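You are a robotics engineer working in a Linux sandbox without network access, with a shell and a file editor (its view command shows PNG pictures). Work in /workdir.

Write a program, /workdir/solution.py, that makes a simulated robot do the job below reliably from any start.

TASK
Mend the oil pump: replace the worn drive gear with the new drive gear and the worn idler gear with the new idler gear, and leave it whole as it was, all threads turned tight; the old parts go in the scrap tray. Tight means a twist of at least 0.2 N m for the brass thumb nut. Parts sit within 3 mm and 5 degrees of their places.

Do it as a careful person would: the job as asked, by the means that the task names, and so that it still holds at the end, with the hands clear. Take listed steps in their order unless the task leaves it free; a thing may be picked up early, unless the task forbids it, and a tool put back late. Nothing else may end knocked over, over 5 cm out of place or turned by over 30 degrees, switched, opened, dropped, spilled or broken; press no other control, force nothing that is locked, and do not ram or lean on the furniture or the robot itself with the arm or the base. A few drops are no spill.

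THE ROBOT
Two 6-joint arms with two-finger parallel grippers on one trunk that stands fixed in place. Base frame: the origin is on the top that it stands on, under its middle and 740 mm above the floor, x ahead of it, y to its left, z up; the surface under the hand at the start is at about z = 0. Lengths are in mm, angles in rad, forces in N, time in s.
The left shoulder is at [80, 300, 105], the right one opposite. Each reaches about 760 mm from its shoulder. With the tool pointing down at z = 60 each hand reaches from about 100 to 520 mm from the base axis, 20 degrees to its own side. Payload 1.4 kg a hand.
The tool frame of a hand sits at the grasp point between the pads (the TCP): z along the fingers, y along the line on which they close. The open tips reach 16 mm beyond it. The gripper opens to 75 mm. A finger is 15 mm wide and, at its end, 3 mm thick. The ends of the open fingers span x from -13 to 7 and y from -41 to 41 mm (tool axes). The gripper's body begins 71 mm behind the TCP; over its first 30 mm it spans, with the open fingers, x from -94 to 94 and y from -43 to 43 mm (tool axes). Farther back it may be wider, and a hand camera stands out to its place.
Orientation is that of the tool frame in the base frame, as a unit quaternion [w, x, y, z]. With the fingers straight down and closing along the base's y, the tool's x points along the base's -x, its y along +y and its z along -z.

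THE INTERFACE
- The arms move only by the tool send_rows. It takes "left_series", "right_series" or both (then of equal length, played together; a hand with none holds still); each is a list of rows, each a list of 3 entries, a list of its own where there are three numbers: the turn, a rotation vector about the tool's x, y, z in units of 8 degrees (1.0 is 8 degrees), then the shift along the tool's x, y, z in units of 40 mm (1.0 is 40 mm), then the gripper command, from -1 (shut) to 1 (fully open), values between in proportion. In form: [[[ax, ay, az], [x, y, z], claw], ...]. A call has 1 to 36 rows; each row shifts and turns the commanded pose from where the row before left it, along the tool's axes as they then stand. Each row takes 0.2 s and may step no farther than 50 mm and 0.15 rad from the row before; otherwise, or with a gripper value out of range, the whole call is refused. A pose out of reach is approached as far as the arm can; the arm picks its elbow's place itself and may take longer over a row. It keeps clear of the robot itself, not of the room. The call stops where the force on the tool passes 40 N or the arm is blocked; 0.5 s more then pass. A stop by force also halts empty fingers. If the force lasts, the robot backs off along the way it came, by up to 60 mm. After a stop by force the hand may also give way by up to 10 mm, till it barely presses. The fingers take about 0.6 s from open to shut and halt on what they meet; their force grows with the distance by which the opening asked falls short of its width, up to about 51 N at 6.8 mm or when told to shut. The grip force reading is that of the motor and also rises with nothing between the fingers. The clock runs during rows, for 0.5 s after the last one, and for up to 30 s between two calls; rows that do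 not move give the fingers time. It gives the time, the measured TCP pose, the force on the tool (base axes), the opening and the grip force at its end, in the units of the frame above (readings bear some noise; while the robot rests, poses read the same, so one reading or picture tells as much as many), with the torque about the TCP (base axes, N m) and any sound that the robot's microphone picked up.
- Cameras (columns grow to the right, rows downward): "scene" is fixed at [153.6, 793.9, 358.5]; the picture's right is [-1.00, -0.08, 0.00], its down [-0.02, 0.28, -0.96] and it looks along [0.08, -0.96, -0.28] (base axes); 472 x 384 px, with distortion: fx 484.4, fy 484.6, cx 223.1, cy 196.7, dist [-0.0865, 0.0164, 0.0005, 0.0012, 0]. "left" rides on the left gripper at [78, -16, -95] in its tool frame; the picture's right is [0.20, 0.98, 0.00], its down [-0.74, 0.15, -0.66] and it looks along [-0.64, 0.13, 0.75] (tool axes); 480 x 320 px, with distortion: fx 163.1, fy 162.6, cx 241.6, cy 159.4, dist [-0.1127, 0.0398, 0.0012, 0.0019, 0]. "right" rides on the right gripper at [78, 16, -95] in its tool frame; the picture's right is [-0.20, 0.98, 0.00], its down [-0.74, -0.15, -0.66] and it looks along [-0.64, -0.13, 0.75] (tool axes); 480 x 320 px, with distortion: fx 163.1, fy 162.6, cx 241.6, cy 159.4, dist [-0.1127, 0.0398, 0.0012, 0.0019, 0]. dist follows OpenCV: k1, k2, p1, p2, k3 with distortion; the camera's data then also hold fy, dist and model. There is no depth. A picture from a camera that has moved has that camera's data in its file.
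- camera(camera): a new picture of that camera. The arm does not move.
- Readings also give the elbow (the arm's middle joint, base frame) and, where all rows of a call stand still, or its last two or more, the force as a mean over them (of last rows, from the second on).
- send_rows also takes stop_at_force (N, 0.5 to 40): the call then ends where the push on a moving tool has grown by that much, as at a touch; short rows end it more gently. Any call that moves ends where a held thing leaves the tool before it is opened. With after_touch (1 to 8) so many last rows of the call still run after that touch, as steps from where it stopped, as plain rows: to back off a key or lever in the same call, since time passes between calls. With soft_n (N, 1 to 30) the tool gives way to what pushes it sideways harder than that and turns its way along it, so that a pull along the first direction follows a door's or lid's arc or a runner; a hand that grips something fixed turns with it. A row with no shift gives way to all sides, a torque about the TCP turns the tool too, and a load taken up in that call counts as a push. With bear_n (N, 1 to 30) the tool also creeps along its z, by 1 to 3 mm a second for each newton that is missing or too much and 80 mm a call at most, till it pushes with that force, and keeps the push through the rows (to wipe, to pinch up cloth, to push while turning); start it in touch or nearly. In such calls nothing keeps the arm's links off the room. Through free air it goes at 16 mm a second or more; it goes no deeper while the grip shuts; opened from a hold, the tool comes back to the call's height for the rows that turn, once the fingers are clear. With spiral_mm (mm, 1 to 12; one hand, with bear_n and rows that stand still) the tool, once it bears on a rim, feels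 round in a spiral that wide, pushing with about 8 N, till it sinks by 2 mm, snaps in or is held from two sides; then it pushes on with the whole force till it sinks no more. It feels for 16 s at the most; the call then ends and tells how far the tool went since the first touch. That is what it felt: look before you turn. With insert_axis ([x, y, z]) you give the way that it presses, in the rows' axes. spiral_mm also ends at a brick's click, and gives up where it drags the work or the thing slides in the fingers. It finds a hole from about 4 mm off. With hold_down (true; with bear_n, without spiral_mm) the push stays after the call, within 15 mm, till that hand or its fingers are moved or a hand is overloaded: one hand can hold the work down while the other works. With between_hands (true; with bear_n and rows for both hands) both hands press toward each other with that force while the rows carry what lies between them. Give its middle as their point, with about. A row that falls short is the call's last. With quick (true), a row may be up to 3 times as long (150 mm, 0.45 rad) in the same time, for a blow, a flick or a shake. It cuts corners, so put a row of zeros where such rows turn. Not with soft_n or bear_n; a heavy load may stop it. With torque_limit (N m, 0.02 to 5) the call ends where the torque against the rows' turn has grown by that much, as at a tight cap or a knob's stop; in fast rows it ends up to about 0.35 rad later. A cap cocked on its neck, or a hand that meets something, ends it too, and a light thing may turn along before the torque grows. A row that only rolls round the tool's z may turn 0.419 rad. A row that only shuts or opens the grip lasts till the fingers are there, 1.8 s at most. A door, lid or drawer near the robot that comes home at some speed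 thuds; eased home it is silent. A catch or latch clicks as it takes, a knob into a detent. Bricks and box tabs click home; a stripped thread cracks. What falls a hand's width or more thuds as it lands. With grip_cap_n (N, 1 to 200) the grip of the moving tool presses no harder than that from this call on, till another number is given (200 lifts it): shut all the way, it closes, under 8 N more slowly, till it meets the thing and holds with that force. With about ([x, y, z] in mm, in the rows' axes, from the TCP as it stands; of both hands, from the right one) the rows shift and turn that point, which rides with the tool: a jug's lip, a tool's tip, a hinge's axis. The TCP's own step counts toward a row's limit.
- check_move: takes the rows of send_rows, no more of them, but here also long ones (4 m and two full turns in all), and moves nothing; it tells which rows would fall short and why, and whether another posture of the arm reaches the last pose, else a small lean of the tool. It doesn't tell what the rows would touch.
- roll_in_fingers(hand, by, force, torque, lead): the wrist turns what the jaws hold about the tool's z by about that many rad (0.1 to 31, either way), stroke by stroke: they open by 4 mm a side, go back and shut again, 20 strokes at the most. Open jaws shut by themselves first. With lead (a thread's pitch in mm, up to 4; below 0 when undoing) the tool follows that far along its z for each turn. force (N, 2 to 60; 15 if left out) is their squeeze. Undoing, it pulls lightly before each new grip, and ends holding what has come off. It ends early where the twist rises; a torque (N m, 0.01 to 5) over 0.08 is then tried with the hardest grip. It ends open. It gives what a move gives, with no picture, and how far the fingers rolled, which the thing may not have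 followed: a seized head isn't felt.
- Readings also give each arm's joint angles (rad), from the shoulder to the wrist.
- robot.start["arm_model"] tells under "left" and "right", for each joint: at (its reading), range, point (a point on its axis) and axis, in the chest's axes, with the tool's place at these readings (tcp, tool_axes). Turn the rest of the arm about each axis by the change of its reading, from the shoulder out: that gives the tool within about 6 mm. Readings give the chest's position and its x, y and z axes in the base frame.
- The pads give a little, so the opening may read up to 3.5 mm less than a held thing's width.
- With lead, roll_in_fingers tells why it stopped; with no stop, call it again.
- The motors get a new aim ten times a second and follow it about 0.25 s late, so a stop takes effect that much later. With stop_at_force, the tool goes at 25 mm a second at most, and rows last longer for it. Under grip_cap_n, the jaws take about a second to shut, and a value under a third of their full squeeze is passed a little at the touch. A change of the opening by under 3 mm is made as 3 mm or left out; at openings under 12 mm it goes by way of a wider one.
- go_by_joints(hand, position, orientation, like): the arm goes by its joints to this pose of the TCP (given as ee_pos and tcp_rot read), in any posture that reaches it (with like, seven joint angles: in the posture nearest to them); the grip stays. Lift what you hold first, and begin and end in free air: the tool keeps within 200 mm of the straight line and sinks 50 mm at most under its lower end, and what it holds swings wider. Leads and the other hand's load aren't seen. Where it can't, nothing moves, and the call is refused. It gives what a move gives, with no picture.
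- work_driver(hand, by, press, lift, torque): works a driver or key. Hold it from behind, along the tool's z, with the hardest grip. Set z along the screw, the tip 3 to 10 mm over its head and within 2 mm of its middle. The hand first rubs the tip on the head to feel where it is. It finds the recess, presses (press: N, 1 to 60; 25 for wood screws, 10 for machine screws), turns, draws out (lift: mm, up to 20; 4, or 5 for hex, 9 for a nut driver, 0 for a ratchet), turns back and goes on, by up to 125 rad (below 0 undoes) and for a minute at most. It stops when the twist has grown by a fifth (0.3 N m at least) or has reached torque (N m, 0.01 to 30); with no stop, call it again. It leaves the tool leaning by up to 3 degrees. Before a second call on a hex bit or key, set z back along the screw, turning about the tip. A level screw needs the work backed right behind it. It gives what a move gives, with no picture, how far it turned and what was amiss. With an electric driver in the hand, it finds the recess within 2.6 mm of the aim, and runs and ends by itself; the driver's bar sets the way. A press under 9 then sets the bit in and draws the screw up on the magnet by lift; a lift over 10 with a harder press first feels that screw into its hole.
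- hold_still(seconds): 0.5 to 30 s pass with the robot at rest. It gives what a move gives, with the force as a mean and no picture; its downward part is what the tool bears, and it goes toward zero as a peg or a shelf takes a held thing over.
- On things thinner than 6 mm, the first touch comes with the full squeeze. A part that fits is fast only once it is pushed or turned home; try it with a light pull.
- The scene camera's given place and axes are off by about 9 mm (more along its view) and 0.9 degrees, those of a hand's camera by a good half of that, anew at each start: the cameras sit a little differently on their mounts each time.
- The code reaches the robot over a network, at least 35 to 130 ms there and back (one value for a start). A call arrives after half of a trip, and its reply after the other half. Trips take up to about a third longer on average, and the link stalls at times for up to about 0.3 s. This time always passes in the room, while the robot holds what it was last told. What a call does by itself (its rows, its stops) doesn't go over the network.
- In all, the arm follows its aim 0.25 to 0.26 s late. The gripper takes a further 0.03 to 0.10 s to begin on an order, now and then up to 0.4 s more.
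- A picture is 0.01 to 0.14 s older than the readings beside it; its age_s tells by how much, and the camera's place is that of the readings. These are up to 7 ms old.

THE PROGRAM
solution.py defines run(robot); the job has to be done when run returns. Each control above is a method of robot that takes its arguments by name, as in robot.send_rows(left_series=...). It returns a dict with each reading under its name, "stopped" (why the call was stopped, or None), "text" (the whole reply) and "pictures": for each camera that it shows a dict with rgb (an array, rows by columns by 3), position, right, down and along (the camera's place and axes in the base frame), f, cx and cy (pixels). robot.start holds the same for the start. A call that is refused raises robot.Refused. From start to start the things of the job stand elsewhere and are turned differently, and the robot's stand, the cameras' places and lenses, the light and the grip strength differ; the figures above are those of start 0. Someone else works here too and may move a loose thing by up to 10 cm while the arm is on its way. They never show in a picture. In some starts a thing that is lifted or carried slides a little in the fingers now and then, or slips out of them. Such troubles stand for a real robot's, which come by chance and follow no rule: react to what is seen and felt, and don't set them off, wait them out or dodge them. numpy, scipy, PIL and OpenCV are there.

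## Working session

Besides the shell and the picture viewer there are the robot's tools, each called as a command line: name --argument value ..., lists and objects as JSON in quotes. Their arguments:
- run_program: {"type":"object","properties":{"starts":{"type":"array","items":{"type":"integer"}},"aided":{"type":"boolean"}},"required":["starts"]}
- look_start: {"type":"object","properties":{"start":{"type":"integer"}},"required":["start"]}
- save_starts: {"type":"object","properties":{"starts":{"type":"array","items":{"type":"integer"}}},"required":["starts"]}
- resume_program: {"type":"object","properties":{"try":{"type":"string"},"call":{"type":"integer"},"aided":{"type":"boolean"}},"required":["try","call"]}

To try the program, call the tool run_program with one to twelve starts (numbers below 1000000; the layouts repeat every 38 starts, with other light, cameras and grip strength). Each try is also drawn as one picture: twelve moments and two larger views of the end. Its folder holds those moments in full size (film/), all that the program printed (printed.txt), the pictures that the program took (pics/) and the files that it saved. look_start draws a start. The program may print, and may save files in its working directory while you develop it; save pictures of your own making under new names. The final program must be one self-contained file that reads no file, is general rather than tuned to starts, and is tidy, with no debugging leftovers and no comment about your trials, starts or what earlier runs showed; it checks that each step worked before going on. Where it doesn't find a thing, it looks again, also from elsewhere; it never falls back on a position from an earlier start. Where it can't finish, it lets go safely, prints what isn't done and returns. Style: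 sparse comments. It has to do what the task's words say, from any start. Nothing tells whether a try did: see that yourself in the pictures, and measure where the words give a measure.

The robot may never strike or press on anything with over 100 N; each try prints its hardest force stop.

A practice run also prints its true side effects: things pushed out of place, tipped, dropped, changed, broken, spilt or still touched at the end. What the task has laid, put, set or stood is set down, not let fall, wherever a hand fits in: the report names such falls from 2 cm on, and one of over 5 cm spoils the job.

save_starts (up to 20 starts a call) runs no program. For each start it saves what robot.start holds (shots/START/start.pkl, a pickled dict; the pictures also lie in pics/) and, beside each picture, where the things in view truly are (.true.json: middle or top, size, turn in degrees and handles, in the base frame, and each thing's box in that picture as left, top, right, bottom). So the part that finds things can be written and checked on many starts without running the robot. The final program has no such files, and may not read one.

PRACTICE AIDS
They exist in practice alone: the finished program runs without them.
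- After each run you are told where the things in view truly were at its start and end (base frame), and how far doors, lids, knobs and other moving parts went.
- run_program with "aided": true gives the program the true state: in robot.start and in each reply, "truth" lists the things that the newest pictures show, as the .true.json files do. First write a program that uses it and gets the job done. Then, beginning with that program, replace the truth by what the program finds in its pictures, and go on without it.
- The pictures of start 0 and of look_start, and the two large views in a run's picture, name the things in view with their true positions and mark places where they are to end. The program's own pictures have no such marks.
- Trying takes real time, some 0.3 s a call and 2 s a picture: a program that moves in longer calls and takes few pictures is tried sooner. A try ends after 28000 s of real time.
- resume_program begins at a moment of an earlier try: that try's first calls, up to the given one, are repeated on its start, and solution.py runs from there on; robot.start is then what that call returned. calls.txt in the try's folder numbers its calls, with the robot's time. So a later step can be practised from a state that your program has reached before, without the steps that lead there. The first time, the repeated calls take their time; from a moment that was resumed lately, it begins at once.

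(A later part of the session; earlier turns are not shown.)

```bash
cd /workdir && cat src/g_shop.py
```

```text
# ---------------------------------------------------------------- the workplace, and moving about in it

VANTAGES = [(215, 305, -60), (230, 300, 0), (230, 245, 55), (230, 170, 100), (190, 110, 150), (260, 90, 25)]


class Workplace:
    """Knows where things are, and takes the hands from place to place without touching them."""

    def __init__(self, robot):
        self.robot = robot
        self.arms = [Arm(robot, side) for side in SIDES]
        self.survey, self.fixtures = None, list(POLE)
        self.plain = self.busy = None
        self.tray = Thing("scrap tray", "tray", red)
        self.things, self.active = [self.tray], None

    def held_by(self, arm):
        return next((thing for thing in self.things if thing.anchor is arm), None)

    def shapes(self, *but):
        """Everything that is known, as (shape, pose)."""
        loose = [shape for thing in self.things if thing not in but and not thing.lost for shape in thing.shapes]
        return self.fixtures + loose + (placed(PUMP, self.survey.pose) if self.survey and "pump" not in but else [])

    def other(self, arm):
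        return self.arms[1 - self.arms.index(arm)]

    def room(self, arm, q, balls, shapes):
        """The least distance from balls that ride on the tool to shapes, the bench and the robot itself."""
        true, read = carried(arm.pose_at(q), balls), carried(arm.chain.pose(q), balls)
        least = min((true[:, 2] - true[:, 3]).min(), clearance(true, shapes))
        other = self.other(arm)
        for body, near in ((arm.links(q - arm.errors, 3) + [0, 0, 0, 14], read[balls[:, 3] < 40]),
                           (np.vstack([other.links(self.home(other)) + [0, 0, 0, 25], MAST]), read[balls[:, 3] > 4])):
            least = min(least, (cdist(near[:, :3], body[:, :3]) - near[:, 3:] - body[:, 3]).min())
        return least

    def cost(self, arm, poses, opening, shapes):
        """How awkward tool poses are for an arm; endless where it can't take them or would touch something."""
        costs, q = [], None
        for pose in poses:
            q = arm.solve(pose, q)
            miss = gap(arm.pose_at(q), pose)
            if norm(miss[:3]) > 1.5 or norm(miss[3:]) > 0.015 or q[2] < 0.5:
                return np.inf
            room = self.room(arm, q, hand_balls(opening), shapes)
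            if room < 1:
                return np.inf
            spare = np.abs(q - arm.chain.limits).min()
            costs.append(12 / (room + 3) + 0.04 / spare + 0.1 * q[5] ** 2 + (arm.reach(pose[:3, 3]) / 400) ** 2)
        return np.mean(costs)

    @lru_cache
    def home(self, arm):
        outward = np.sign(arm.chain.foot[1]) * rad(45)
        return arm.solve(pointing(arm.chain.foot + spin(outward) @ [180, 0, 170], outward))

    def use(self, arm):
        """Sends the other arm out of this one's way."""
        if self.active is not None and self.active is not arm:
            self.cross(self.active, self.home(self.active))
        self.active = arm

    def travel(self, arm, goal):
        end = arm.solve(goal)
        if norm(gap(arm.pose_at(end), goal) / np.repeat([25, 0.6], 3)) > 1:
            raise Trouble(f"out of the {arm.side} arm's reach")
        self.use(arm)
        self.cross(arm, end)

    def cross(self, arm, end):
        """Goes up, across and down to joint readings, high enough to clear things that may have been moved."""
        held = self.held_by(arm)
        balls, shapes = hand_balls(round(arm.width)), self.shapes(held)
        if held:
            balls = np.vstack([balls, carried(held.local, held.dots)])

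        def shunted(q, floor, reach):
            if reach is None:
                return np.r_[self.home(arm)[:5], q[5]]
            pose = arm.pose_at(q)
            out = (pose[:3, 3] - arm.chain.foot) * [1, 1, 0]
            by = UP * max(floor - carried(pose, balls)[:, 2].min(), 0) - unit(out) * max(norm(out) - reach, 0)
            return arm.solve(shifted(pose, by), q)

        def route(floor, reach):
            corners = [shunted(arm.q, floor, np.inf), shunted(arm.q, floor, reach),
                       shunted(end, floor, reach), shunted(end, floor, np.inf)]
            path = [q for a, b in zip(corners, corners[1:]) for q in arm.sweep(a, b, 15)]
            return min(self.room(arm, q, balls, shapes) for q in path), corners

        step = gap(arm.pose, arm.pose_at(end))
        floors = ([0] if norm(step[:2]) < 30 and norm(step[3:]) < 0.3 else []) + [85, 105, 125, 145]
        best = -np.inf, None
        for reach, floor in itertools.product((np.inf, 320, 240, None), floors):
            best = max(best, route(floor, reach), key=by_score)
            if best[0] > 15:
                break
        room, corners = best
        if room < np.clip(self.room(arm, arm.q, balls, shapes) - 2, -12, 0):
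            raise Trouble("no free way for the " + arm.side + " hand")
        path = arm.line(arm.q, corners[0], 25) + corners[:1]
        path += [q for a, b in zip(corners, corners[1:]) if np.abs(a - b).max() > 0.002 for q in arm.sweep(a, b, 40)]
        self.must(arm, arm.follow(path + corners[-1:] + arm.line(corners[-1], end, 25), learn=True))

    def must(self, arm, done):
        """Goes on only if a move was done and what the hand held is still in it."""
        thing, why = self.held_by(arm), arm.reply["stopped"]
        if thing and why:
            arm.grip(0.0)
        if thing and arm.width < thing.hold.width - 6:
            thing.lose()
            arm.load = 0.0
            raise Trouble(f"the {thing.name} slipped out")
        if not done:
            raise Trouble(f"the {arm.side} arm was stopped: {why or 'out of reach'}")

    def shoot(self, arm):
        """A shot that also knows where the robot hides the bench."""
        shot = arm.look()
        balls = [carried(each.pose, hand_balls(round(each.width))) for each in self.arms]
        shot.free = shot.uncovered(np.vstack(balls + [each.links(each.q) for each in self.arms]))
        return shot

    def look_round(self, aside=0.0):
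        """Shots of the whole bench by both hands."""
        shots = []
        for arm in self.arms:
            self.use(arm)
            side = np.sign(arm.chain.foot[1])
            arm.grip(OPEN)
            for x, y, heading in VANTAGES:
                with suppress(Trouble):
                    self.travel(arm, pointing([x, side * y, 160], -side * (rad(heading) - aside), -0.1))
                    shots.append(self.shoot(arm))
        return shots

    def screened(self, points, camera):
        """The share of the points that the pump hides from a camera."""
        return hidden(points, camera[:3, 3], HOUSING, self.survey.pose).mean()

    def look_at(self, point, count, height=110, aside=0.0):
        """Shots from several sides of what rests at a point."""
        options, shapes, height = [], self.shapes(), max(height, point[2] + 80)
        stands = [(-70, 0, -0.1), (-30, 0, 0), (10, 0, 0), (30, 25, 0), (50, 0, 0.25), (110, 15, 0.2), (170, 25, 0.2)]
        for arm, (back, z, lean), turn in itertools.product(self.arms, stands, np.arange(-1.6, 1.7, 0.4)):
            heading = arm.bearing(point) + turn + aside / 2
            pose = pointing(point * [1, 1, 0] + spin(heading) @ [-back, 0, height + z], heading, lean)
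            cost = self.cost(arm, [pose, shifted(pose, -12 * UP)], OPEN, shapes)
            if cost < np.inf:
                camera, round_it = pose @ arm.mount, point + np.c_[disc(16)[::6], np.full(8, 22)]
                sight = camera[:3, 3] - point
                cost += norm(sight) / 60 + 4 * self.screened(round_it, camera) + 6 * max(unit(sight)[2] - 0.8, 0)
                options.append([cost + 0.3 * (arm is not self.active), arm, unit(sight), pose])
        shots = []
        while options and len(shots) < count:
            _, arm, sight, pose = options.pop(np.argmin([option[0] for option in options]))
            with suppress(Trouble):
                self.travel(arm, pose)
                arm.grip(OPEN)
                shots.append(self.shoot(arm))
            for option in options:
                option[0] += 3 * max(1 - norm(option[2] - sight) / 0.6, 0) + 2 * (option[1] is not arm)
        return shots

    def known(self, shapes):
        """The bench's cells under the robot and these shapes."""
        bases = (np.abs(BENCH[..., 0] - 60) < 50) & (np.abs(np.abs(BENCH[..., 1]) - 300) < 115)
        return bases | footprint(shapes, 5)

    def deck(self):
        """The bench's cells under the pump's housing."""
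        return footprint(placed(COVER, self.survey.pose), 6)

    def levels(self):
        """The height of what a thing would rest on at each cell."""
        tray = footprint([] if self.tray.lost else self.tray.shapes)
        covered = any(thing.kind == "cover" and thing.anchor is self.survey for thing in self.things)
        return np.select([self.deck(), footprint(placed(PUMP[:1], self.survey.pose)), tray], [DECK + 14 * covered, 8, 4])

    def on_pump(self, thing):
        """Whether a thing is on the pump's housing or hard by it."""
        return (footprint(thing.shapes, 8) & self.deck()).any()

    def spots(self, thing, arms):
        """Free places on the bench for a thing that suit these arms, best first."""
        space = room_round(~self.plain | self.known(self.shapes(thing)))
        radius = 50 if thing.kind == "cover" else 18
        reach = np.array([arm.reach(BENCH) for arm in arms])
        score = (space - radius).clip(None, 45) - 0.13 * apart(self.survey.pose[:3, 3])
        score -= 0.4 * (np.abs(reach - 260) - 50).clip(0).sum(0) + 0.6 * (130 - BENCH[..., 0]).clip(0)
        score -= 1000 * (space < min(radius + 12, 40))
        return [BENCH[cell] for cell in peaks(score, 8, 30) if score[cell] > -500], space
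```

```bash
cd /workdir && cat src/i_handling.py src/h_finding.py
```

```text
# ---------------------------------------------------------------- taking and putting

LEANS = (0.0, 0.2, 0.4)
ANY_LEAN = (0.0, 0.3, -0.3, 0.6, -0.6, 0.7, 0.8)


def turned_to(held, tilt):
    """The axes of a held thing once the tool leans from straight down just so far that the thing has this tilt."""
    axes = DOWN @ held[:3, :3]
    return rot(unit(np.cross(axes[:, 2], UP) + [0, 1e-6, 0]) * (tilt_of(axes) - tilt)) @ axes


def cheapest(options):
    """The pair (cost, choice) of least cost; the choice is None if all are endless."""
    return min([(np.inf, None), *options], key=by_score)


class Handling(Finding):
    """Takes loose things up and sets them down."""

    def grasp_cost(self, thing, pose, grasp, backs=(3, 22)):
        tool = thing.tool(grasp, pose)
        if clearance(carried(tool, hand_balls(grasp.hold.width + 4)), placed(thing.parts, pose)) < 0:
            return np.inf
        tools = [shifted(thing.tool(grasp, pose, back), max(-thing.floor(pose), 0) * UP) for back in backs]
        cost = self.cost(grasp.arm, tools, grasp.hold.opening, self.shapes(thing))
        if cost < np.inf:
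            cost += 4 * sum(arm is grasp.arm and norm(gap(tool, failed)[3:]) < 0.4 for arm, failed in thing.failed)
            cost += 5 * self.screened(apply(pose, thing.cloud[::4]), tool @ grasp.arm.mount)
        return cost + abs(grasp.lean) + 2 * abs(grasp.roll) + 0.4 * grasp.rise

    def grasps(self, thing, pose, arms, leans, hold, dodges=((0, 0),)):
        """The ways (cost, grasp) to take a thing at a pose, best first."""
        found = []
        for way in itertools.product(arms, thing.turns(pose), leans):
            best = np.inf, None
            for grasp in (Grasp(*way, hold, *dodge) for dodge in dodges):
                if best[0] > 3 + abs(grasp.lean):
                    best = cheapest([best, (self.grasp_cost(thing, pose, grasp), grasp)])
            found.append(best)
        return sorted((pair for pair in found if pair[1]), key=by_score)

    def choose(self, thing, leans, hold, after):
        """The grasp that suits best, with after(arm, the thing's pose in the tool) as the cost of what follows."""
        best, tried = (np.inf, None), set()
        dodges = list(itertools.product((0, 0.35, -0.35, 0.7, -0.7) if thing.lies(thing.pose) else [0],
                                        (0, 4, 7) if thing.tilted else [0]))
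        for cost, grasp in self.grasps(thing, thing.pose, self.arms, leans, hold, dodges):
            sort = grasp.arm, grasp.lean, grasp.turn * (len(thing.turns(thing.pose)) == 2)
            if sort not in tried and cost < best[0] - 0.5:
                tried.add(sort)
                best = cheapest([best, (cost + after(grasp.arm, inv(thing.tool(grasp)) @ thing.pose), grasp)])
        return best[1]

    def close_on(self, thing, grasp):
        """Brings the open fingers round a thing, looking on the way, and shuts them."""
        arm = grasp.arm
        thing.failed.append((arm, thing.tool(grasp)))
        self.travel(arm, thing.tool(grasp, back=45))
        arm.grip(grasp.hold.opening)
        self.sight(arm, thing, 8)
        if self.grasp_cost(thing, thing.pose, grasp, [7]) == np.inf:
            raise Trouble(f"the {thing.name} needs another grasp")
        arm.relax()
        self.must(arm, arm.move(thing.tool(grasp, back=24), 8))
        self.sight(arm, thing, 4)
        for slack in np.array([1, 1.3, 1.8]) * (1.5 if thing.tilted else 1):
            arm.settle(thing.tool(grasp), (1.5 if thing.anchor is self.survey else 1.2) * slack, PINCH)
            self.sight(arm, thing, 2)
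            if (np.abs(apply(inv(arm.pose) @ thing.tool(grasp), PINCH) - PINCH) < np.array([2, 3, 2.5]) * slack).all():
                break
        else:
            raise Trouble(f"cannot bring the fingers round the {thing.name}")
        self.must(arm, arm.grip(0.0))
        if abs(arm.width - grasp.hold.width + 0.5) > 3.5:
            self.miss(thing, f"the fingers did not close on the {thing.name}")
        thing.hold, thing.failed = grasp.hold, []

    def lift(self, arm, thing, height):
        """Lifts the thing that the fingers have closed on."""
        arm.origin, anchor, held = arm.pose, thing.anchor, inv(arm.pose) @ thing.pose
        held[1, 3] -= apply(held, thing.hold.height * UP)[1]
        thing.set(arm.pose @ held, arm)
        arm.load, thing.misses = thing.weight, []
        done = arm.move(shifted(arm.pose, height * UP), 5)
        self.must(arm, True)
        if not done or arm.pose[2, 3] - arm.origin[2, 3] < height - 9:
            self.let_go(arm, anchor, 30)
            raise Trouble(f"the {thing.name} is stuck")
        self.sight_held(arm.look())

    def take(self, thing, grasp):
        height = max(36, DECK + 8 - thing.floor(thing.pose)) if self.on_pump(thing) else 36 + 6 * thing.tilted
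        self.close_on(thing, grasp)
        self.lift(grasp.arm, thing, height)
        return grasp.arm

    def fetch(self, thing, after, leans=LEANS, any_way_up=False):
        """Takes a thing up with a grasp that suits what follows. If there is none, rights it or hands it over."""
        for _ in range(7):
            if thing.lost:
                self.find(thing)
            if thing.tilted:
                grasp = any_way_up and self.choose(thing, ANY_LEAN[:5], thing.holds[-1], after)
            else:
                grasp = self.choose(thing, leans, thing.holds[0], after)
            if grasp:
                return self.take(thing, grasp)
            standing = upright(thing.pose[:3, 3])
            helds = [inv(thing.tool(Grasp(None, 0, lean, thing.holds[0]), standing)) @ standing for lean in leans]
            self.improve(thing, [arm for arm in self.arms if any(after(arm, held) < np.inf for held in helds)], leans)
        raise Trouble(f"cannot get the {thing.name} ready")

    def improve(self, thing, takers, leans=LEANS):
        """Moves a thing to where it is better for the takers: more upright, or else turned, or nearer."""
        plans = [(LEANS, 0.0, takers)]
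        if thing.tilted:
            plans = [(ANY_LEAN, stage, arms) for stage in rad(thing.stages)
                     for arms in ([takers, self.arms] if len(takers) == 1 and stage < 0.5 else [self.arms])]
        for first, stage, arms in plans:
            def then(pose):
                if stage < 0.5:
                    pose = upright(pose[:3, 3] * [1, 1, 0], yaw_of(pose))
                ways = self.grasps(thing, pose, arms, leans[:2] if stage < 0.5 else (0.7,), thing.holds[0])
                return ways[0][0] if ways else np.inf if stage < 0.5 else 20

            def placing(arm, held):
                return self.placing(thing, arm, held, stage, [arm] + [each for each in arms if arm not in arms], then)

            grasp = self.choose(thing, first, thing.holds[-1 if stage else 0], lambda arm, held: placing(arm, held)[0])
            if grasp:
                arm = self.take(thing, grasp)
                return self.put(arm, placing(arm, thing.local)[1])
        self.miss(thing, f"cannot reach the {thing.name}")

    def placing(self, thing, arm, held, tilt, arms, then=lambda pose: 0.0):
        """The cost and the pose of the best way to set a held thing down on the bench at a tilt."""
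        axes = turned_to(held, tilt)
        tool = thing.resting(np.zeros(3), axes) @ inv(held)
        if (carried(tool, hand_balls(OPEN)) @ [0, 0, 1, -1]).min() < 0:
            return np.inf, None
        (spots, space), shapes, best = self.spots(thing, arms), self.shapes(thing), (np.inf, None)
        opening = min(thing.holds[-1].opening + 12, OPEN)
        for rank, spot in enumerate(spots):
            options = []
            for turn in np.arange(-1.8, 1.9, 0.45):
                yaw = arm.bearing(spot) + turn + np.pi / 2 - np.arctan2(*tool[1::-1, 1])
                pose = thing.resting(spot, spin(yaw) @ axes)
                cells = ((apply(pose, thing.cloud) - BENCH[0, 0])[:, :2] / CELL).round().astype(int)
                free = space[tuple(cells.clip(0, np.array(space.shape) - 1).T)].min()
                tools = [shifted(pose @ inv(held), z * UP) for z in (1, 30)]
                if free > 6:
                    options.append((self.cost(arm, tools, opening, shapes) + 20 / free + 0.2 * rank, pose))
            for cost, pose in sorted(options, key=by_score)[:4]:
                if cost < best[0] - 1:
                    best = cheapest([best, (cost + then(pose), pose)])
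            if best[0] < np.inf and rank >= 2:
                break
        return best

    def park(self, arm):
        """Sets the held thing down on the bench, upright if the grasp allows, or else back where it was."""
        thing = self.held_by(arm)
        poses = (self.placing(thing, arm, thing.local, tilt, [arm])[1] for tilt in rad(thing.stages))
        self.put(arm, next((pose for pose in poses if pose is not None), arm.origin @ thing.local))

    def put(self, arm, pose, anchor=None):
        """Sets the held thing down at a pose, feeling for what it is to stand on."""
        thing = self.held_by(arm)
        if pose is None:
            raise Trouble(f"no place to set the {thing.name} down")

        def tool(rise):
            return shifted(pose @ inv(thing.local), rise * UP)

        self.plain &= apart(pose[:3, 3]) > 6
        self.travel(arm, tool(36))
        self.sight_held(arm.look())
        self.must(arm, arm.move(tool(10), 8))
        for depth in (8, 14, 20, 26):
            self.must(arm, arm.press([tool(-depth)], 3))
            if thing.pose[2, 3] - pose[2, 3] + depth > 5:
                break
        self.let_go(arm, anchor, 40)
        if not thing.tilted:
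            self.sight(arm, thing, 4)
        elif anchor is None:
            thing.lose()

    def let_go(self, arm, anchor, rise):
        thing, arm.load = self.held_by(arm), 0.0
        arm.relax()
        thing.set(thing.pose, anchor)
        arm.grip(min(thing.hold.opening + 12 * (anchor is None), OPEN))
        self.must(arm, arm.move(shifted(arm.pose, rise * UP), 6))


# ---------------------------------------------------------------- keeping track of things

SURE = 0.08


class Finding(Workplace):
    """Corrects what is known by looking, and searches for what is lost."""

    def sight_pump(self, shot, *but):
        """Corrects an arm's readings by a shot of the pump."""
        fitted = [thing for thing in self.things if thing.anchor is self.survey and thing.kind not in GEARS
                  and thing not in but]
        parts = PUMP + [shape for thing in fitted for shape in placed(thing.parts, thing.local)]
        self.survey.sight(shot, parts, self.shapes("pump", *fitted))
        return shot

    def sight(self, arm, thing, doubt):
        """Corrects a thing's pose by a look at it."""
        shot = arm.look()
        if thing.anchor is self.survey or self.on_pump(thing):
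            self.sight_pump(shot)
        if thing.anchor is self.survey:
            return
        view = view_of(shot, thing.parts, self.shapes(thing))
        if len(view[1](thing.pose)) < 40:
            return
        best = -np.inf, None
        for phase in thing.phases:
            if best[0] < thing.like + 0.15:
                pose = fit_resting(thing.pose @ phase, view, doubt).pose
                best = max(best, (likeness(pose, view), pose), key=by_score)
        if best[0] < thing.like:
            self.miss(thing, f"the {thing.name} is not where it was")
        thing.set(best[1], thing.anchor)
        self.check_way_up(thing, shot)

    def check_way_up(self, thing, shot):
        thing.signs += shaft_signs(thing, thing.pose, shot, self.shapes(thing))
        if speak_against(thing.signs, 0.25):
            thing.set(thing.overturned(thing.pose), thing.anchor)
            thing.signs = thing.signs[:, ::-1]
            raise Trouble(f"the {thing.name} is the other way round")

    def sight_held(self, shot):
        """Corrects a held thing's pose in the fingers."""
        thing = self.held_by(shot.arm)
        self.must(shot.arm, True)
        view, axes = view_of(shot, thing.parts, self.shapes(thing)), np.kron(np.eye(2), shot.tool[:3, :3])
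        spread = axes @ spread_of([1.2, 0.5, 0.8], [0.5, 1.2, 1.5]) @ axes.T
        pose = fit_edges(thing.pose, [view], spread, (3, 2, 1.5, 1.5)).pose
        best = likeness(pose, view), pose
        if best[0] < thing.like + 0.3:
            for tip, phase in itertools.product((0, -0.15, 0.15), thing.phases):
                guess = slide(nudged(thing.pose @ phase, axes @ [0, 0, 0, 0, tip, 0]), view, 8)
                pose = fit_edges(guess, [view], axes @ spread_of([2, 0.7, 3], [1, 5, 3]) @ axes.T).pose
                best = max(best, (likeness(pose, view) - 0.08, pose), key=by_score)
        if best[0] > thing.like:
            thing.set(best[1], shot.arm)
        if thing.kind == "nut":
            self.check_way_up(thing, shot)

    def miss(self, thing, why):
        thing.lose()
        raise Trouble(why)

    def find(self, *wanted):
        """Looks for lost things: round where the first was last seen, if anywhere, then all over the bench."""
        last = wanted[0].place * [1, 1, 0] if wanted[0].pose[:3, 3].any() else None
        for aside in (0.0, 0.4, -0.4, 0.2):
            if last is not None and self.was_over_pump(wanted[0]):
                self.search_pump(wanted[0], last)
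            if last is not None and wanted[0].lost:
                self.search(wanted, self.look_at(last, 4, 150, aside), last)
            if any(thing.lost for thing in wanted):
                self.search(wanted, self.look_round(aside), last)
            if not any(thing.lost for thing in wanted):
                return
        raise Missing("cannot find the " + " or the ".join(thing.name for thing in wanted if thing.lost))

    def was_over_pump(self, thing):
        return norm((thing.place - self.survey.pose[:3, 3])[:2]) < 130 and thing.place[2] > 45

    def alike(self, thing):
        """The other things, not lost, that look much the same."""
        return [other for other in self.things if other.hue is thing.hue and other is not thing and not other.lost
                and (other.kind in GEARS) == (thing.kind in GEARS)]

    def taken(self, thing):
        """The bench's cells at which there is no need to look for a thing."""
        taken = self.known([shape for shape in self.shapes(self.tray) if shape[0] is not PLATE])
        return taken & ~(self.deck() & self.was_over_pump(thing)) | footprint(
            [shape for other in self.alike(thing) for shape in other.shapes if other.anchor is not self.survey])

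    def promise(self, thing, shots):
        """A map of the bench that is high where the shots show something like a thing."""
        radius, weight = {"nut": (12, 1), "cover": (40, 2)}.get(thing.kind, (14, 1))
        z, housing = self.levels() + thing.middle[2], placed(PUMP[1:], self.survey.pose)
        hue = 1 - in_all(shots, z, colour, housing) if thing.hue is grey else in_all(shots, z, thing.hue, housing)
        share = in_all(shots, z, texture, housing) * hue * ~self.taken(thing)
        return weight * (blobs(share, radius) - 0.7 * blobs(share, 2.8 * radius))

    def search(self, wanted, shots, last=None):
        """Takes a close look at each place where the shots show something like a wanted thing."""
        sought = next(thing for thing in wanted if thing.lost)
        if len(shots) < 2:
            return
        if sought is self.tray:
            return self.search_tray(shots)
        score = self.promise(sought, shots)
        score *= (np.min([arm.reach(BENCH) for arm in self.arms], 0) < 540) & (BENCH[..., 0] > -45)
        rank, finds = score * (1 - 0.5 * footprint(self.fixtures, 28)), []
        if last is not None:
            rank *= (1 - 0.6 * self.busy * ~self.deck()) / (1 + (apart(last) / 150) ** 2)
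        for place in sought.misses:
            rank *= np.where(apart(place) < 20, 0.4, 1)
        for cell in peaks(rank, 7, 40):
            missing = [thing for thing in wanted if thing.lost]
            if missing and score[cell] > 0.1 and not self.taken(missing[0])[cell]:
                sought.misses.append(BENCH[cell])
                finds += self.identify(missing, BENCH[cell] + self.levels()[cell] * UP)
                self.accept(finds, SURE)
        self.accept(finds, 0.0)

    def identify(self, wanted, place):
        """What a close look at a place may show: (likeness to spare, thing, pose, signs of its shaft)."""
        thing, shots, others, finds = wanted[0], self.look_at(place, 3), self.shapes(), []
        if len(shots) < 2:
            return finds
        for shot in shots if norm((place - self.survey.pose[:3, 3])[:2]) < 110 else ():
            self.sight_pump(shot)
        score = self.promise(thing, shots) * (apart(place) < 35)
        cell, = peaks(score, 1, 0)
        rivals = [other.place for other in self.alike(thing) if other.anchor is not self.survey]
        for tilts in thing.tilts if score[cell] > 0.05 else ():
            poses = recognise(thing, BENCH[cell] + self.levels()[cell] * UP, shots, others, tilts, rivals)
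            finds += [judge(each, poses, shots, others) for each in wanted]
            if max(row[0] for row in finds) > thing.like / 2:
                break
        return finds

    def accept(self, finds, least):
        for spare, thing, pose, signs in sorted(finds, key=lambda row: -row[0]):
            in_metal = clearance(carried(pose, thing.dots), placed(PUMP[1:], self.survey.pose)) < -7
            if spare > least and thing.lost and not self.mistaken(thing, pose) and not in_metal:
                inside = not self.tray.lost and (
                    np.abs(apply(inv(self.tray.pose) @ pose, thing.middle) - 15 * UP) < (62, 52, 25)).all()
                thing.set(pose, self.tray if inside else None)
                thing.signs, thing.misses = signs, thing.misses[:-1]

    def search_tray(self, shots):
        for pose in slabs(shots, 15, red, 150, 130)[:1]:
            self.tray.set(pose)
            for shot in self.look_at(pose[:3, 3], 1, 135):
                view = view_of(shot, TRAY, self.shapes(self.tray))
                fits = [fit_resting(pose @ upright([0, 0, 0], turn), view, 10) for turn in (0, np.pi / 2)]
                self.tray.set(max(fits, key=lambda fit: fit.support).pose)

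    def search_pump(self, thing, near):
        """Looks whether a thing has come to rest in a pocket or on a stud."""
        middle = (near + self.survey.pose[:3, 3]) / 2 + DECK * UP
        views = [view_of(self.sight_pump(shot), thing.parts, self.shapes()) for shot in self.look_at(middle, 2, 150)]
        best = thing.like + 0.1, None
        for (y, z), phase in itertools.product(thing.perches, thing.phases):
            pose = fit_edges(self.survey.pose @ frame([0, y, z]) @ phase, views, spread_of([0.7, 0.7, 4], [2, 2, 6])).pose
            if views and not self.mistaken(thing, pose):
                best = max(best, (np.mean([likeness(pose, view) for view in views]), pose), key=by_score)
        if best[1] is not None:
            thing.set(best[1], self.survey)

    def mistaken(self, thing, pose):
        """Whether a known thing that looks much the same is at that pose."""
        return any(norm((other.place - apply(pose, thing.middle)) * [1, 1, 0.8]) < 24 for other in self.alike(thing))
```

```bash
cd /workdir && cat src/j_job.py
```

```text
# ---------------------------------------------------------------- the job

TURNING = BY_RIM._replace(opening=41.0)


class Job(Handling):
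    """The steps of the repair, each tried again after a mishap."""

    TRIES = 8

    def __init__(self, robot):
        super().__init__(robot)
        self.nuts = [Thing("thumb nut", "nut", yellow, frame([0, y, NUT_SEAT])) for y in STUDS]
        self.cover = Thing("cover", "cover", grey, frame([0, 0, DECK]))
        self.worn, self.new = ([Thing(f"{state} {kind} gear", kind, hue, frame([0, y, GEAR_SEAT]))
                                for kind, y in BORES.items()] for state, hue in (("worn", rusty), ("new", grey)))
        self.worn[0].seat = self.worn[0].seat @ upright([0, 0, 0], TOOTH / 2)
        self.things += [*self.nuts, self.cover, *self.worn, *self.new]

    def steps(self):
        return ([("find the pump, the tray and the new gears", self.take_stock, None)]
                + [("unscrew a thumb nut", self.unscrew, nut) for nut in self.nuts]
                + [("take the cover off", self.uncover, self.cover)]
                + [(f"scrap the {gear.name}", self.scrap, gear) for gear in self.worn]
                + [(f"fit the {gear.name}", self.fit_gear, gear) for gear in self.new]
                + [("put the cover on", self.fit_cover, self.cover)]
                + [("screw a thumb nut tight", self.screw_on, nut) for nut in self.nuts]
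                + [("see that the pump is whole", self.inspect, None)])

    def work(self):
        steps = self.steps()
        while steps and self.attempt(*steps[0]):
            steps.pop(0)
        self.attempt("clear the hands", self.withdraw, None)
        print("Not done: " + "; ".join(step[0] for step in steps) if steps else "The pump is mended.")

    def attempt(self, title, step, thing):
        for again in range(self.TRIES):
            try:
                if again:
                    self.recover()
                step(thing)
                return True
            except (Trouble, self.robot.Refused) as trouble:
                print(f"Trying to {title}: {trouble}")
                if isinstance(trouble, Missing):
                    break
        return False

    def recover(self):
        """Frees the working hand: it sets down what it holds, and rises."""
        arm = self.active
        if arm and self.held_by(arm):
            thing = self.held_by(arm)
            self.park(arm)
            thing.lose()
        elif arm:
            arm.grip(min(max(arm.width + 14, arm.opening), OPEN))
            arm.move(shifted(arm.pose, max(130 - arm.pose[2, 3], 0) * UP), 10)

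    def withdraw(self, _):
        self.recover()
        if self.active:
            self.cross(self.active, self.home(self.active))

    def inspect(self, _):
        for nut in self.nuts:
            if not self.seated(nut):
                self.screw_on(nut)
        self.check_down([self.cover, *self.nuts], self.look_at(self.survey.pose[:3, 3] + DECK * UP, 3, 170))

    def check_down(self, things, shots):
        """Goes on only if the shots show these things down in their places in the pump."""
        for shot in shots:
            self.sight_pump(shot, *things)
        for thing in things:
            fit = fit_edges(thing.pose, [view_of(shot, thing.parts, self.shapes(thing)) for shot in shots],
                            spread_of([1, 1, 3], 1.5))
            if fit.support < 0.4 or norm(gap(self.survey.pose @ thing.seat, fit.pose)[:3]) > 2.5:
                thing.set(fit.pose, self.survey)
                raise Trouble(f"the {thing.name} is not down in its place")

    def take_stock(self, _):
        if not self.survey:
            for arm in self.arms:
                self.must(arm, arm.move(pointing([250, arm.chain.foot[1], 160], 0, -0.1)))
            for arm in self.arms:
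                self.use(arm)
                if arm.find_mount() < 0.6:
                    print(f"The {arm.side} camera shows its fingers poorly.")
            shots = self.look_round()
            self.survey = survey_pump(self.arms, shots)
            if not self.survey:
                raise Trouble("cannot find the pump")
            for thing in (*self.nuts, self.cover, *self.worn):
                thing.set(self.survey.pose @ thing.seat, self.survey)
            self.fixtures += [shape for pose in find_leaflet(shots) for shape in placed(LEAFLET, pose)]
            self.plain = (in_all(shots, 2, texture) < 0.45) & (in_all(shots, 2, colour) < 0.5)
            self.busy = blobs(in_all(shots, 15, texture), 14)
            self.search([self.tray], shots)
            self.search(self.new, shots)
        for things in ([self.tray], self.new):
            if any(thing.lost for thing in things):
                self.find(*(thing for thing in things if thing.lost))
        self.sort_gears()

    def sort_gears(self):
        """Swaps the new gears' names if their shafts show that they were mixed up."""
        drive, idler = self.new
        long = [gear.signs[0].max() - gear.signs[1].max() for gear in self.new]
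        mixed = long[0] < max(long[1], -0.1) and self.survey not in (drive.anchor, idler.anchor)
        if mixed:
            for key in ("anchor", "local", "lost", "hold"):
                vars(drive)[key], vars(idler)[key] = vars(idler)[key], vars(drive)[key]
            drive.signs, idler.signs = np.zeros((2, 2, 2))
        return mixed

    def cleared(self, thing):
        """Whether a thing is out of the pump. If it has come to lie on the pump, it is first moved away."""
        for _ in range(4):
            if thing.lost:
                self.find(thing)
            if thing.anchor is self.survey or not self.on_pump(thing):
                return thing.anchor is not self.survey
            self.improve(thing, self.arms)
        raise Trouble(f"cannot get the {thing.name} off the pump")

    # ------------------------------------------------------------ nuts

    def strokes(self, arm, nut):
        """The widest range of headings through which an arm can turn a nut on its stud."""
        seat, shapes = self.survey.pose @ nut.seat, self.shapes(nut)
        headings = arm.bearing(seat[:3, 3]) + np.arange(-2.2, 2.3, 0.2)
        costs = [self.cost(arm, [nut.tool(Grasp(arm, heading, 0, TURNING), seat, z) for z in (1, 16)],
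                           TURNING.opening, shapes) for heading in headings]
        runs = [[heading for heading, _ in run] for fine, run in
                itertools.groupby(zip(headings, costs), lambda pair: pair[1] < 4) if fine]
        run = max(runs, key=len, default=[0.0])
        spare = max(run[-1] - run[0] - 3.6, 0) / 2
        return run[0] + spare, run[-1] - spare

    def arc(self, arm, nut, start, end, rise=0.0, rate=0.35):
        """Joint readings that roll the hand about a nut on its stud, from one heading to another."""
        path = [None]
        for share in np.linspace(0, 1, int(abs(end - start) / rate) + 2)[1:]:
            grasp = Grasp(arm, start + share * (end - start), 0, TURNING)
            path.append(arm.solve(nut.tool(grasp, back=share * rise), path[-1]))
        return path[1:]

    def regrip(self, arm, nut, start, end, closed=0.0):
        path = self.arc(arm, nut, start, end, rate=0.4)
        self.must(arm, arm.follow([TURNING.opening, *path, path[-1], closed], ease=False, quick=True))
        if abs(arm.width - TURNING.width + 0.5) > 3.5:
            raise Trouble("the fingers did not close on the nut")

    def comes_off(self, arm):
        """A light pull on the nut in the fingers."""
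        before = arm.pose
        self.must(arm, arm.press([shifted(before, 8 * UP)], 4))
        return arm.pose[2, 3] - before[2, 3] > 2.8

    def unscrew(self, nut):
        if self.cleared(nut):
            return
        ranges = {arm: self.strokes(arm, nut) for arm in self.arms}
        arm = max(self.arms, key=lambda each: np.ptp(ranges[each]) - each.reach(nut.pose[:3, 3]) / 150)
        low, high = ranges[arm]
        if high - low < 0.7:
            raise Trouble("no room to turn the nut")
        self.close_on(nut, Grasp(arm, (low + high) / 2, 0.0, TURNING))
        start, rise = (low + high) / 2, PITCH / (2 * np.pi)
        while nut.local[2, 3] < NUT_SEAT + 16:
            self.must(arm, arm.follow(self.arc(arm, nut, start, high, (high - start) * rise), quick=True))
            nut.local = shifted(nut.local, (high - start) * rise * UP)
            if nut.local[2, 3] > NUT_SEAT + 5.5 and self.comes_off(arm):
                nut.local = shifted(nut.local, 6 * UP)
                self.lift(arm, nut, 18)
                return self.park(arm)
            start = low
            nut.local[2, 3] = min(nut.local[2, 3], STUD_TOP - 1.5)
            self.regrip(arm, nut, high, low)
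        raise Trouble("the nut does not come off")

    def start_nut(self, nut):
        """Sets a nut on its stud and turns it till the thread holds. Returns the arm."""
        def after(arm, held):
            return 6 - np.ptp(self.strokes(arm, nut)) if np.ptp(self.strokes(arm, nut)) > 1.5 else np.inf

        arm = self.fetch(nut, after, (0.0,))
        low, high = self.strokes(arm, nut)

        def tool(z, heading=high, shift=0):
            yaw = yaw_of(pointing([0, 0, 0], heading) @ nut.local)
            return upright(apply(self.survey.pose, [0, nut.seat[1, 3], z]) + shift, yaw) @ inv(nut.local)

        self.travel(arm, tool(118))
        self.look_over(arm)
        arm.relax()
        for _ in range(4):
            self.must(arm, arm.move(tool(107), 8))
            self.look_over(arm)
            shift = arm.settle(tool(100), 0.7, nut.local[:3, 3])
            self.must(arm, arm.press([tool(91, high, shift)]))
            path = [arm.q]
            for heading in np.linspace(high, low, int((high - low) / 0.14) + 2)[1:]:
                path.append(arm.solve(tool(91.5, heading, shift), path[-1]))
            self.must(arm, arm.follow(path[1:], ease=False))
            if not self.comes_off(arm):
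                arm.load = 0.0
                nut.set(self.survey.pose @ frame([0, nut.seat[1, 3], STUD_TOP - 2 - PITCH * (high - low) / 6.3]), self.survey)
                arm.relax()
                return arm
            self.must(arm, arm.move(tool(107, low), 8))
        raise Trouble("the nut does not take the thread")

    def screw_on(self, nut):
        if nut.lost:
            self.find(nut)
        if nut.anchor is self.survey and self.over_seat(nut)[2, 3] < -3.5:  # only upside down does its rim sit so low
            nut.signs = np.array([[0, 2.0], [0, 2.0]])
            self.unscrew(nut)
        if nut.anchor is self.survey:
            arm = max(self.arms, key=lambda each: np.ptp(self.strokes(each, nut)))
            low, high = self.strokes(arm, nut)
            self.close_on(nut, Grasp(arm, low, 0.0, TURNING))
        else:
            arm = self.start_nut(nut)
            low, high = self.strokes(arm, nut)
        sink = PITCH * (high - low) / (2 * np.pi)
        for _ in range(int(12 / sink)):
            self.regrip(arm, nut, low, high, TURNING.width - 4.5)  # so light that the pads slip once the nut is down
            self.must(arm, arm.follow(self.arc(arm, nut, high, low, -sink, 0.25), ease=False, quick=True))
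            nut.local[2, 3] = max(nut.local[2, 3] - sink, NUT_SEAT)
            down = arm.twist > 0.13 or nut.local[2, 3] == NUT_SEAT
            if down and self.tighten(arm, nut, low, min(low + 1.5, high)):
                return
        raise Trouble("the nut does not come tight")

    def tighten(self, arm, nut, low, high):
        """Turns a nut on in small steps till the twist is well over what is asked."""
        self.regrip(arm, nut, low, high)
        twists = []
        for q in self.arc(arm, nut, high, low, rate=0.1):
            self.must(arm, arm.follow([q], ease=False))
            twists.append(arm.twist)
            if twists[-1] > 0.45 or len(twists) > 3 and min(twists[-4:]) > 0.33:
                arm.grip(TURNING.opening)
                self.must(arm, arm.move(shifted(arm.pose, 25 * UP), 8))
                nut.local = nut.seat.copy()
                return True
        return False

    # ------------------------------------------------------------ cover and gears

    def look_over(self, arm):
        self.sight_held(self.sight_pump(arm.look()))

    def over_seat(self, thing):
        """A held thing's pose from its seat."""
        return inv(self.survey.pose @ thing.seat) @ thing.pose

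    def seated(self, thing):
        """Whether a thing is in its place in the pump. Looks for it if it is lost."""
        if thing.lost:
            self.find(thing)
        return thing.anchor is self.survey and norm(self.over_seat(thing)[:3, 3]) < 2.5

    def uncover(self, cover):
        if not self.cleared(cover):
            self.park(self.fetch(cover, lambda arm, held: self.placing(cover, arm, held, 0.0, [arm])[0]))

    def scrap(self, gear):
        def placing(arm, held):
            options, shapes = [], self.shapes(gear)
            axes = turned_to(held, 0.0 if tilt_of(DOWN @ held[:3, :3]) < 0.5 else np.pi / 2)
            heading = np.arctan2(*(axes @ held[:3, :3].T)[1::-1, 1]) - np.pi / 2
            for x, y, turn in itertools.product((-30, 30), (-18, 18), (-0.8, 0, 0.8)):
                place = apply(self.tray.pose, [x, y, 4])
                pose = gear.resting(place, spin(arm.bearing(place) + turn - heading) @ axes)
                room = clearance(carried(pose, gear.dots),
                                 [shape for other in self.worn if other.anchor is self.tray for shape in other.shapes])
                wall = (np.abs(apply(inv(self.tray.pose) @ pose, gear.cloud)[:, :2]) - (62, 52)).max()
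                cost = self.cost(arm, [pose @ inv(held)], 54 if axes[2, 2] < 0.9 else 35, shapes)
                options.append((cost + (40 - room) / 5 + max(wall, 0), pose))
            return cheapest(options)

        if self.tray.lost:
            self.find(self.tray)
        if gear.lost:
            self.find(gear)
        if gear.anchor is not self.tray:
            arm = self.fetch(gear, lambda arm, held: placing(arm, held)[0], any_way_up=True)
            pose = placing(arm, gear.local)[1]
            if pose is not None:
                self.travel(arm, shifted(pose @ inv(gear.local), 80 * UP))
                self.sight(arm, self.tray, 10)
            self.put(arm, placing(arm, gear.local)[1], self.tray)

    def fit_gear(self, gear):
        """Puts a gear in tipped, so that one side of the pocket's rim guides it, with its teeth in the other's gaps."""
        out = np.array([0, np.sign(gear.seat[1, 3]), 0])
        mates = [yaw_of(other.local) for other in self.new if other.anchor is self.survey and other is not gear]
        phase = TOOTH / 2 - sum(mates)

        def tool(held, yaw, z, aside=0.0, tip=0.0):
            face = frame([0, gear.seat[1, 3], DECK + z] + aside * out, rot(np.cross(UP, out) * tip) @ spin(yaw))
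            return self.survey.pose @ face @ frame(-STUB * UP) @ inv(held)

        def best_yaw(arm, held):
            ways = [(yaw, [tool(held, yaw, 6, -4, 0.105), tool(held, yaw, -10), tool(held, yaw, -20)])
                    for yaw in phase + TOOTH * np.arange(10)]
            return min((self.cost(arm, way, BY_SHAFT.opening, self.shapes(gear)), yaw) for yaw, way in ways)

        if self.seated(gear):
            return
        arm = self.fetch(gear, lambda arm, held: best_yaw(arm, held)[0])
        if self.sort_gears():
            raise Trouble("this is the other gear")
        yaw, shift = best_yaw(arm, gear.local)[1], np.zeros(3)

        def at(*place):
            return shifted(tool(gear.local, yaw + twist, *place), shift)

        twist = 0.0
        self.travel(arm, at(55))
        self.look_over(arm)
        self.must(arm, arm.move(at(25), 10))
        arm.relax()
        self.look_over(arm)
        for twist in (0.0, 0.0, 0.08, -0.08, 0.16, -0.16, 0.3):
            shift = np.zeros(3)
            self.must(arm, arm.move(at(14, -4, 0.105), 6))
            self.look_over(arm)
            shift = arm.settle(at(6, -4, 0.105), 1.2, apply(gear.local, STUB * UP)) * [1, 1, 0.5]
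            self.must(arm, arm.press([at(-2.5, -4, 0.105)]))
            self.must(arm, arm.press([at(-3.5, 4, 0.105)], 1.5))
            self.must(arm, arm.press([at(-10, 1.5)], 1.5))
            if self.over_seat(gear)[2, 3] < 20:
                self.must(arm, arm.press([at(-31)], 3))
            arm.relax()
            if self.over_seat(gear)[2, 3] < 3:
                self.look_over(arm)
                turned = yaw_of(self.over_seat(gear))
                self.let_go(arm, self.survey, 30)
                gear.local = gear.seat @ upright([0, 0, 0], turned)
                return
            self.must(arm, arm.move(at(8), 4))
        raise Trouble(f"the {gear.name} does not go in")

    def fit_cover(self, cover):
        def tool(held, z):
            return self.survey.pose @ frame(z * UP) @ inv(held)

        def after(arm, held):
            return self.cost(arm, [tool(held, z) for z in (DECK + 3, 108)], OPEN, self.shapes(cover))

        if self.seated(cover):
            return
        arm = self.fetch(cover, after)
        self.travel(arm, tool(cover.local, 125))
        self.look_over(arm)
        arm.relax()
        for _ in range(6):
            self.must(arm, arm.move(tool(cover.local, 113), 5))
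            self.look_over(arm)
            shift = arm.settle(tool(cover.local, 106), 0.7, cover.local[:3, 3])
            self.must(arm, arm.press([shifted(tool(cover.local, 90), shift)]))
            if self.over_seat(cover)[2, 3] < 25:
                self.must(arm, arm.press([shifted(tool(cover.local, DECK - 6), shift)], 3))
            arm.relax()
            if self.over_seat(cover)[2, 3] < 8:  # the fingertips may reach the housing first
                self.let_go(arm, self.survey, 45)
                cover.local = cover.seat.copy()
                return self.check_down([cover], [arm.look()])
        raise Trouble("the cover does not go on")


def run(robot):
    Job(robot).work()
```

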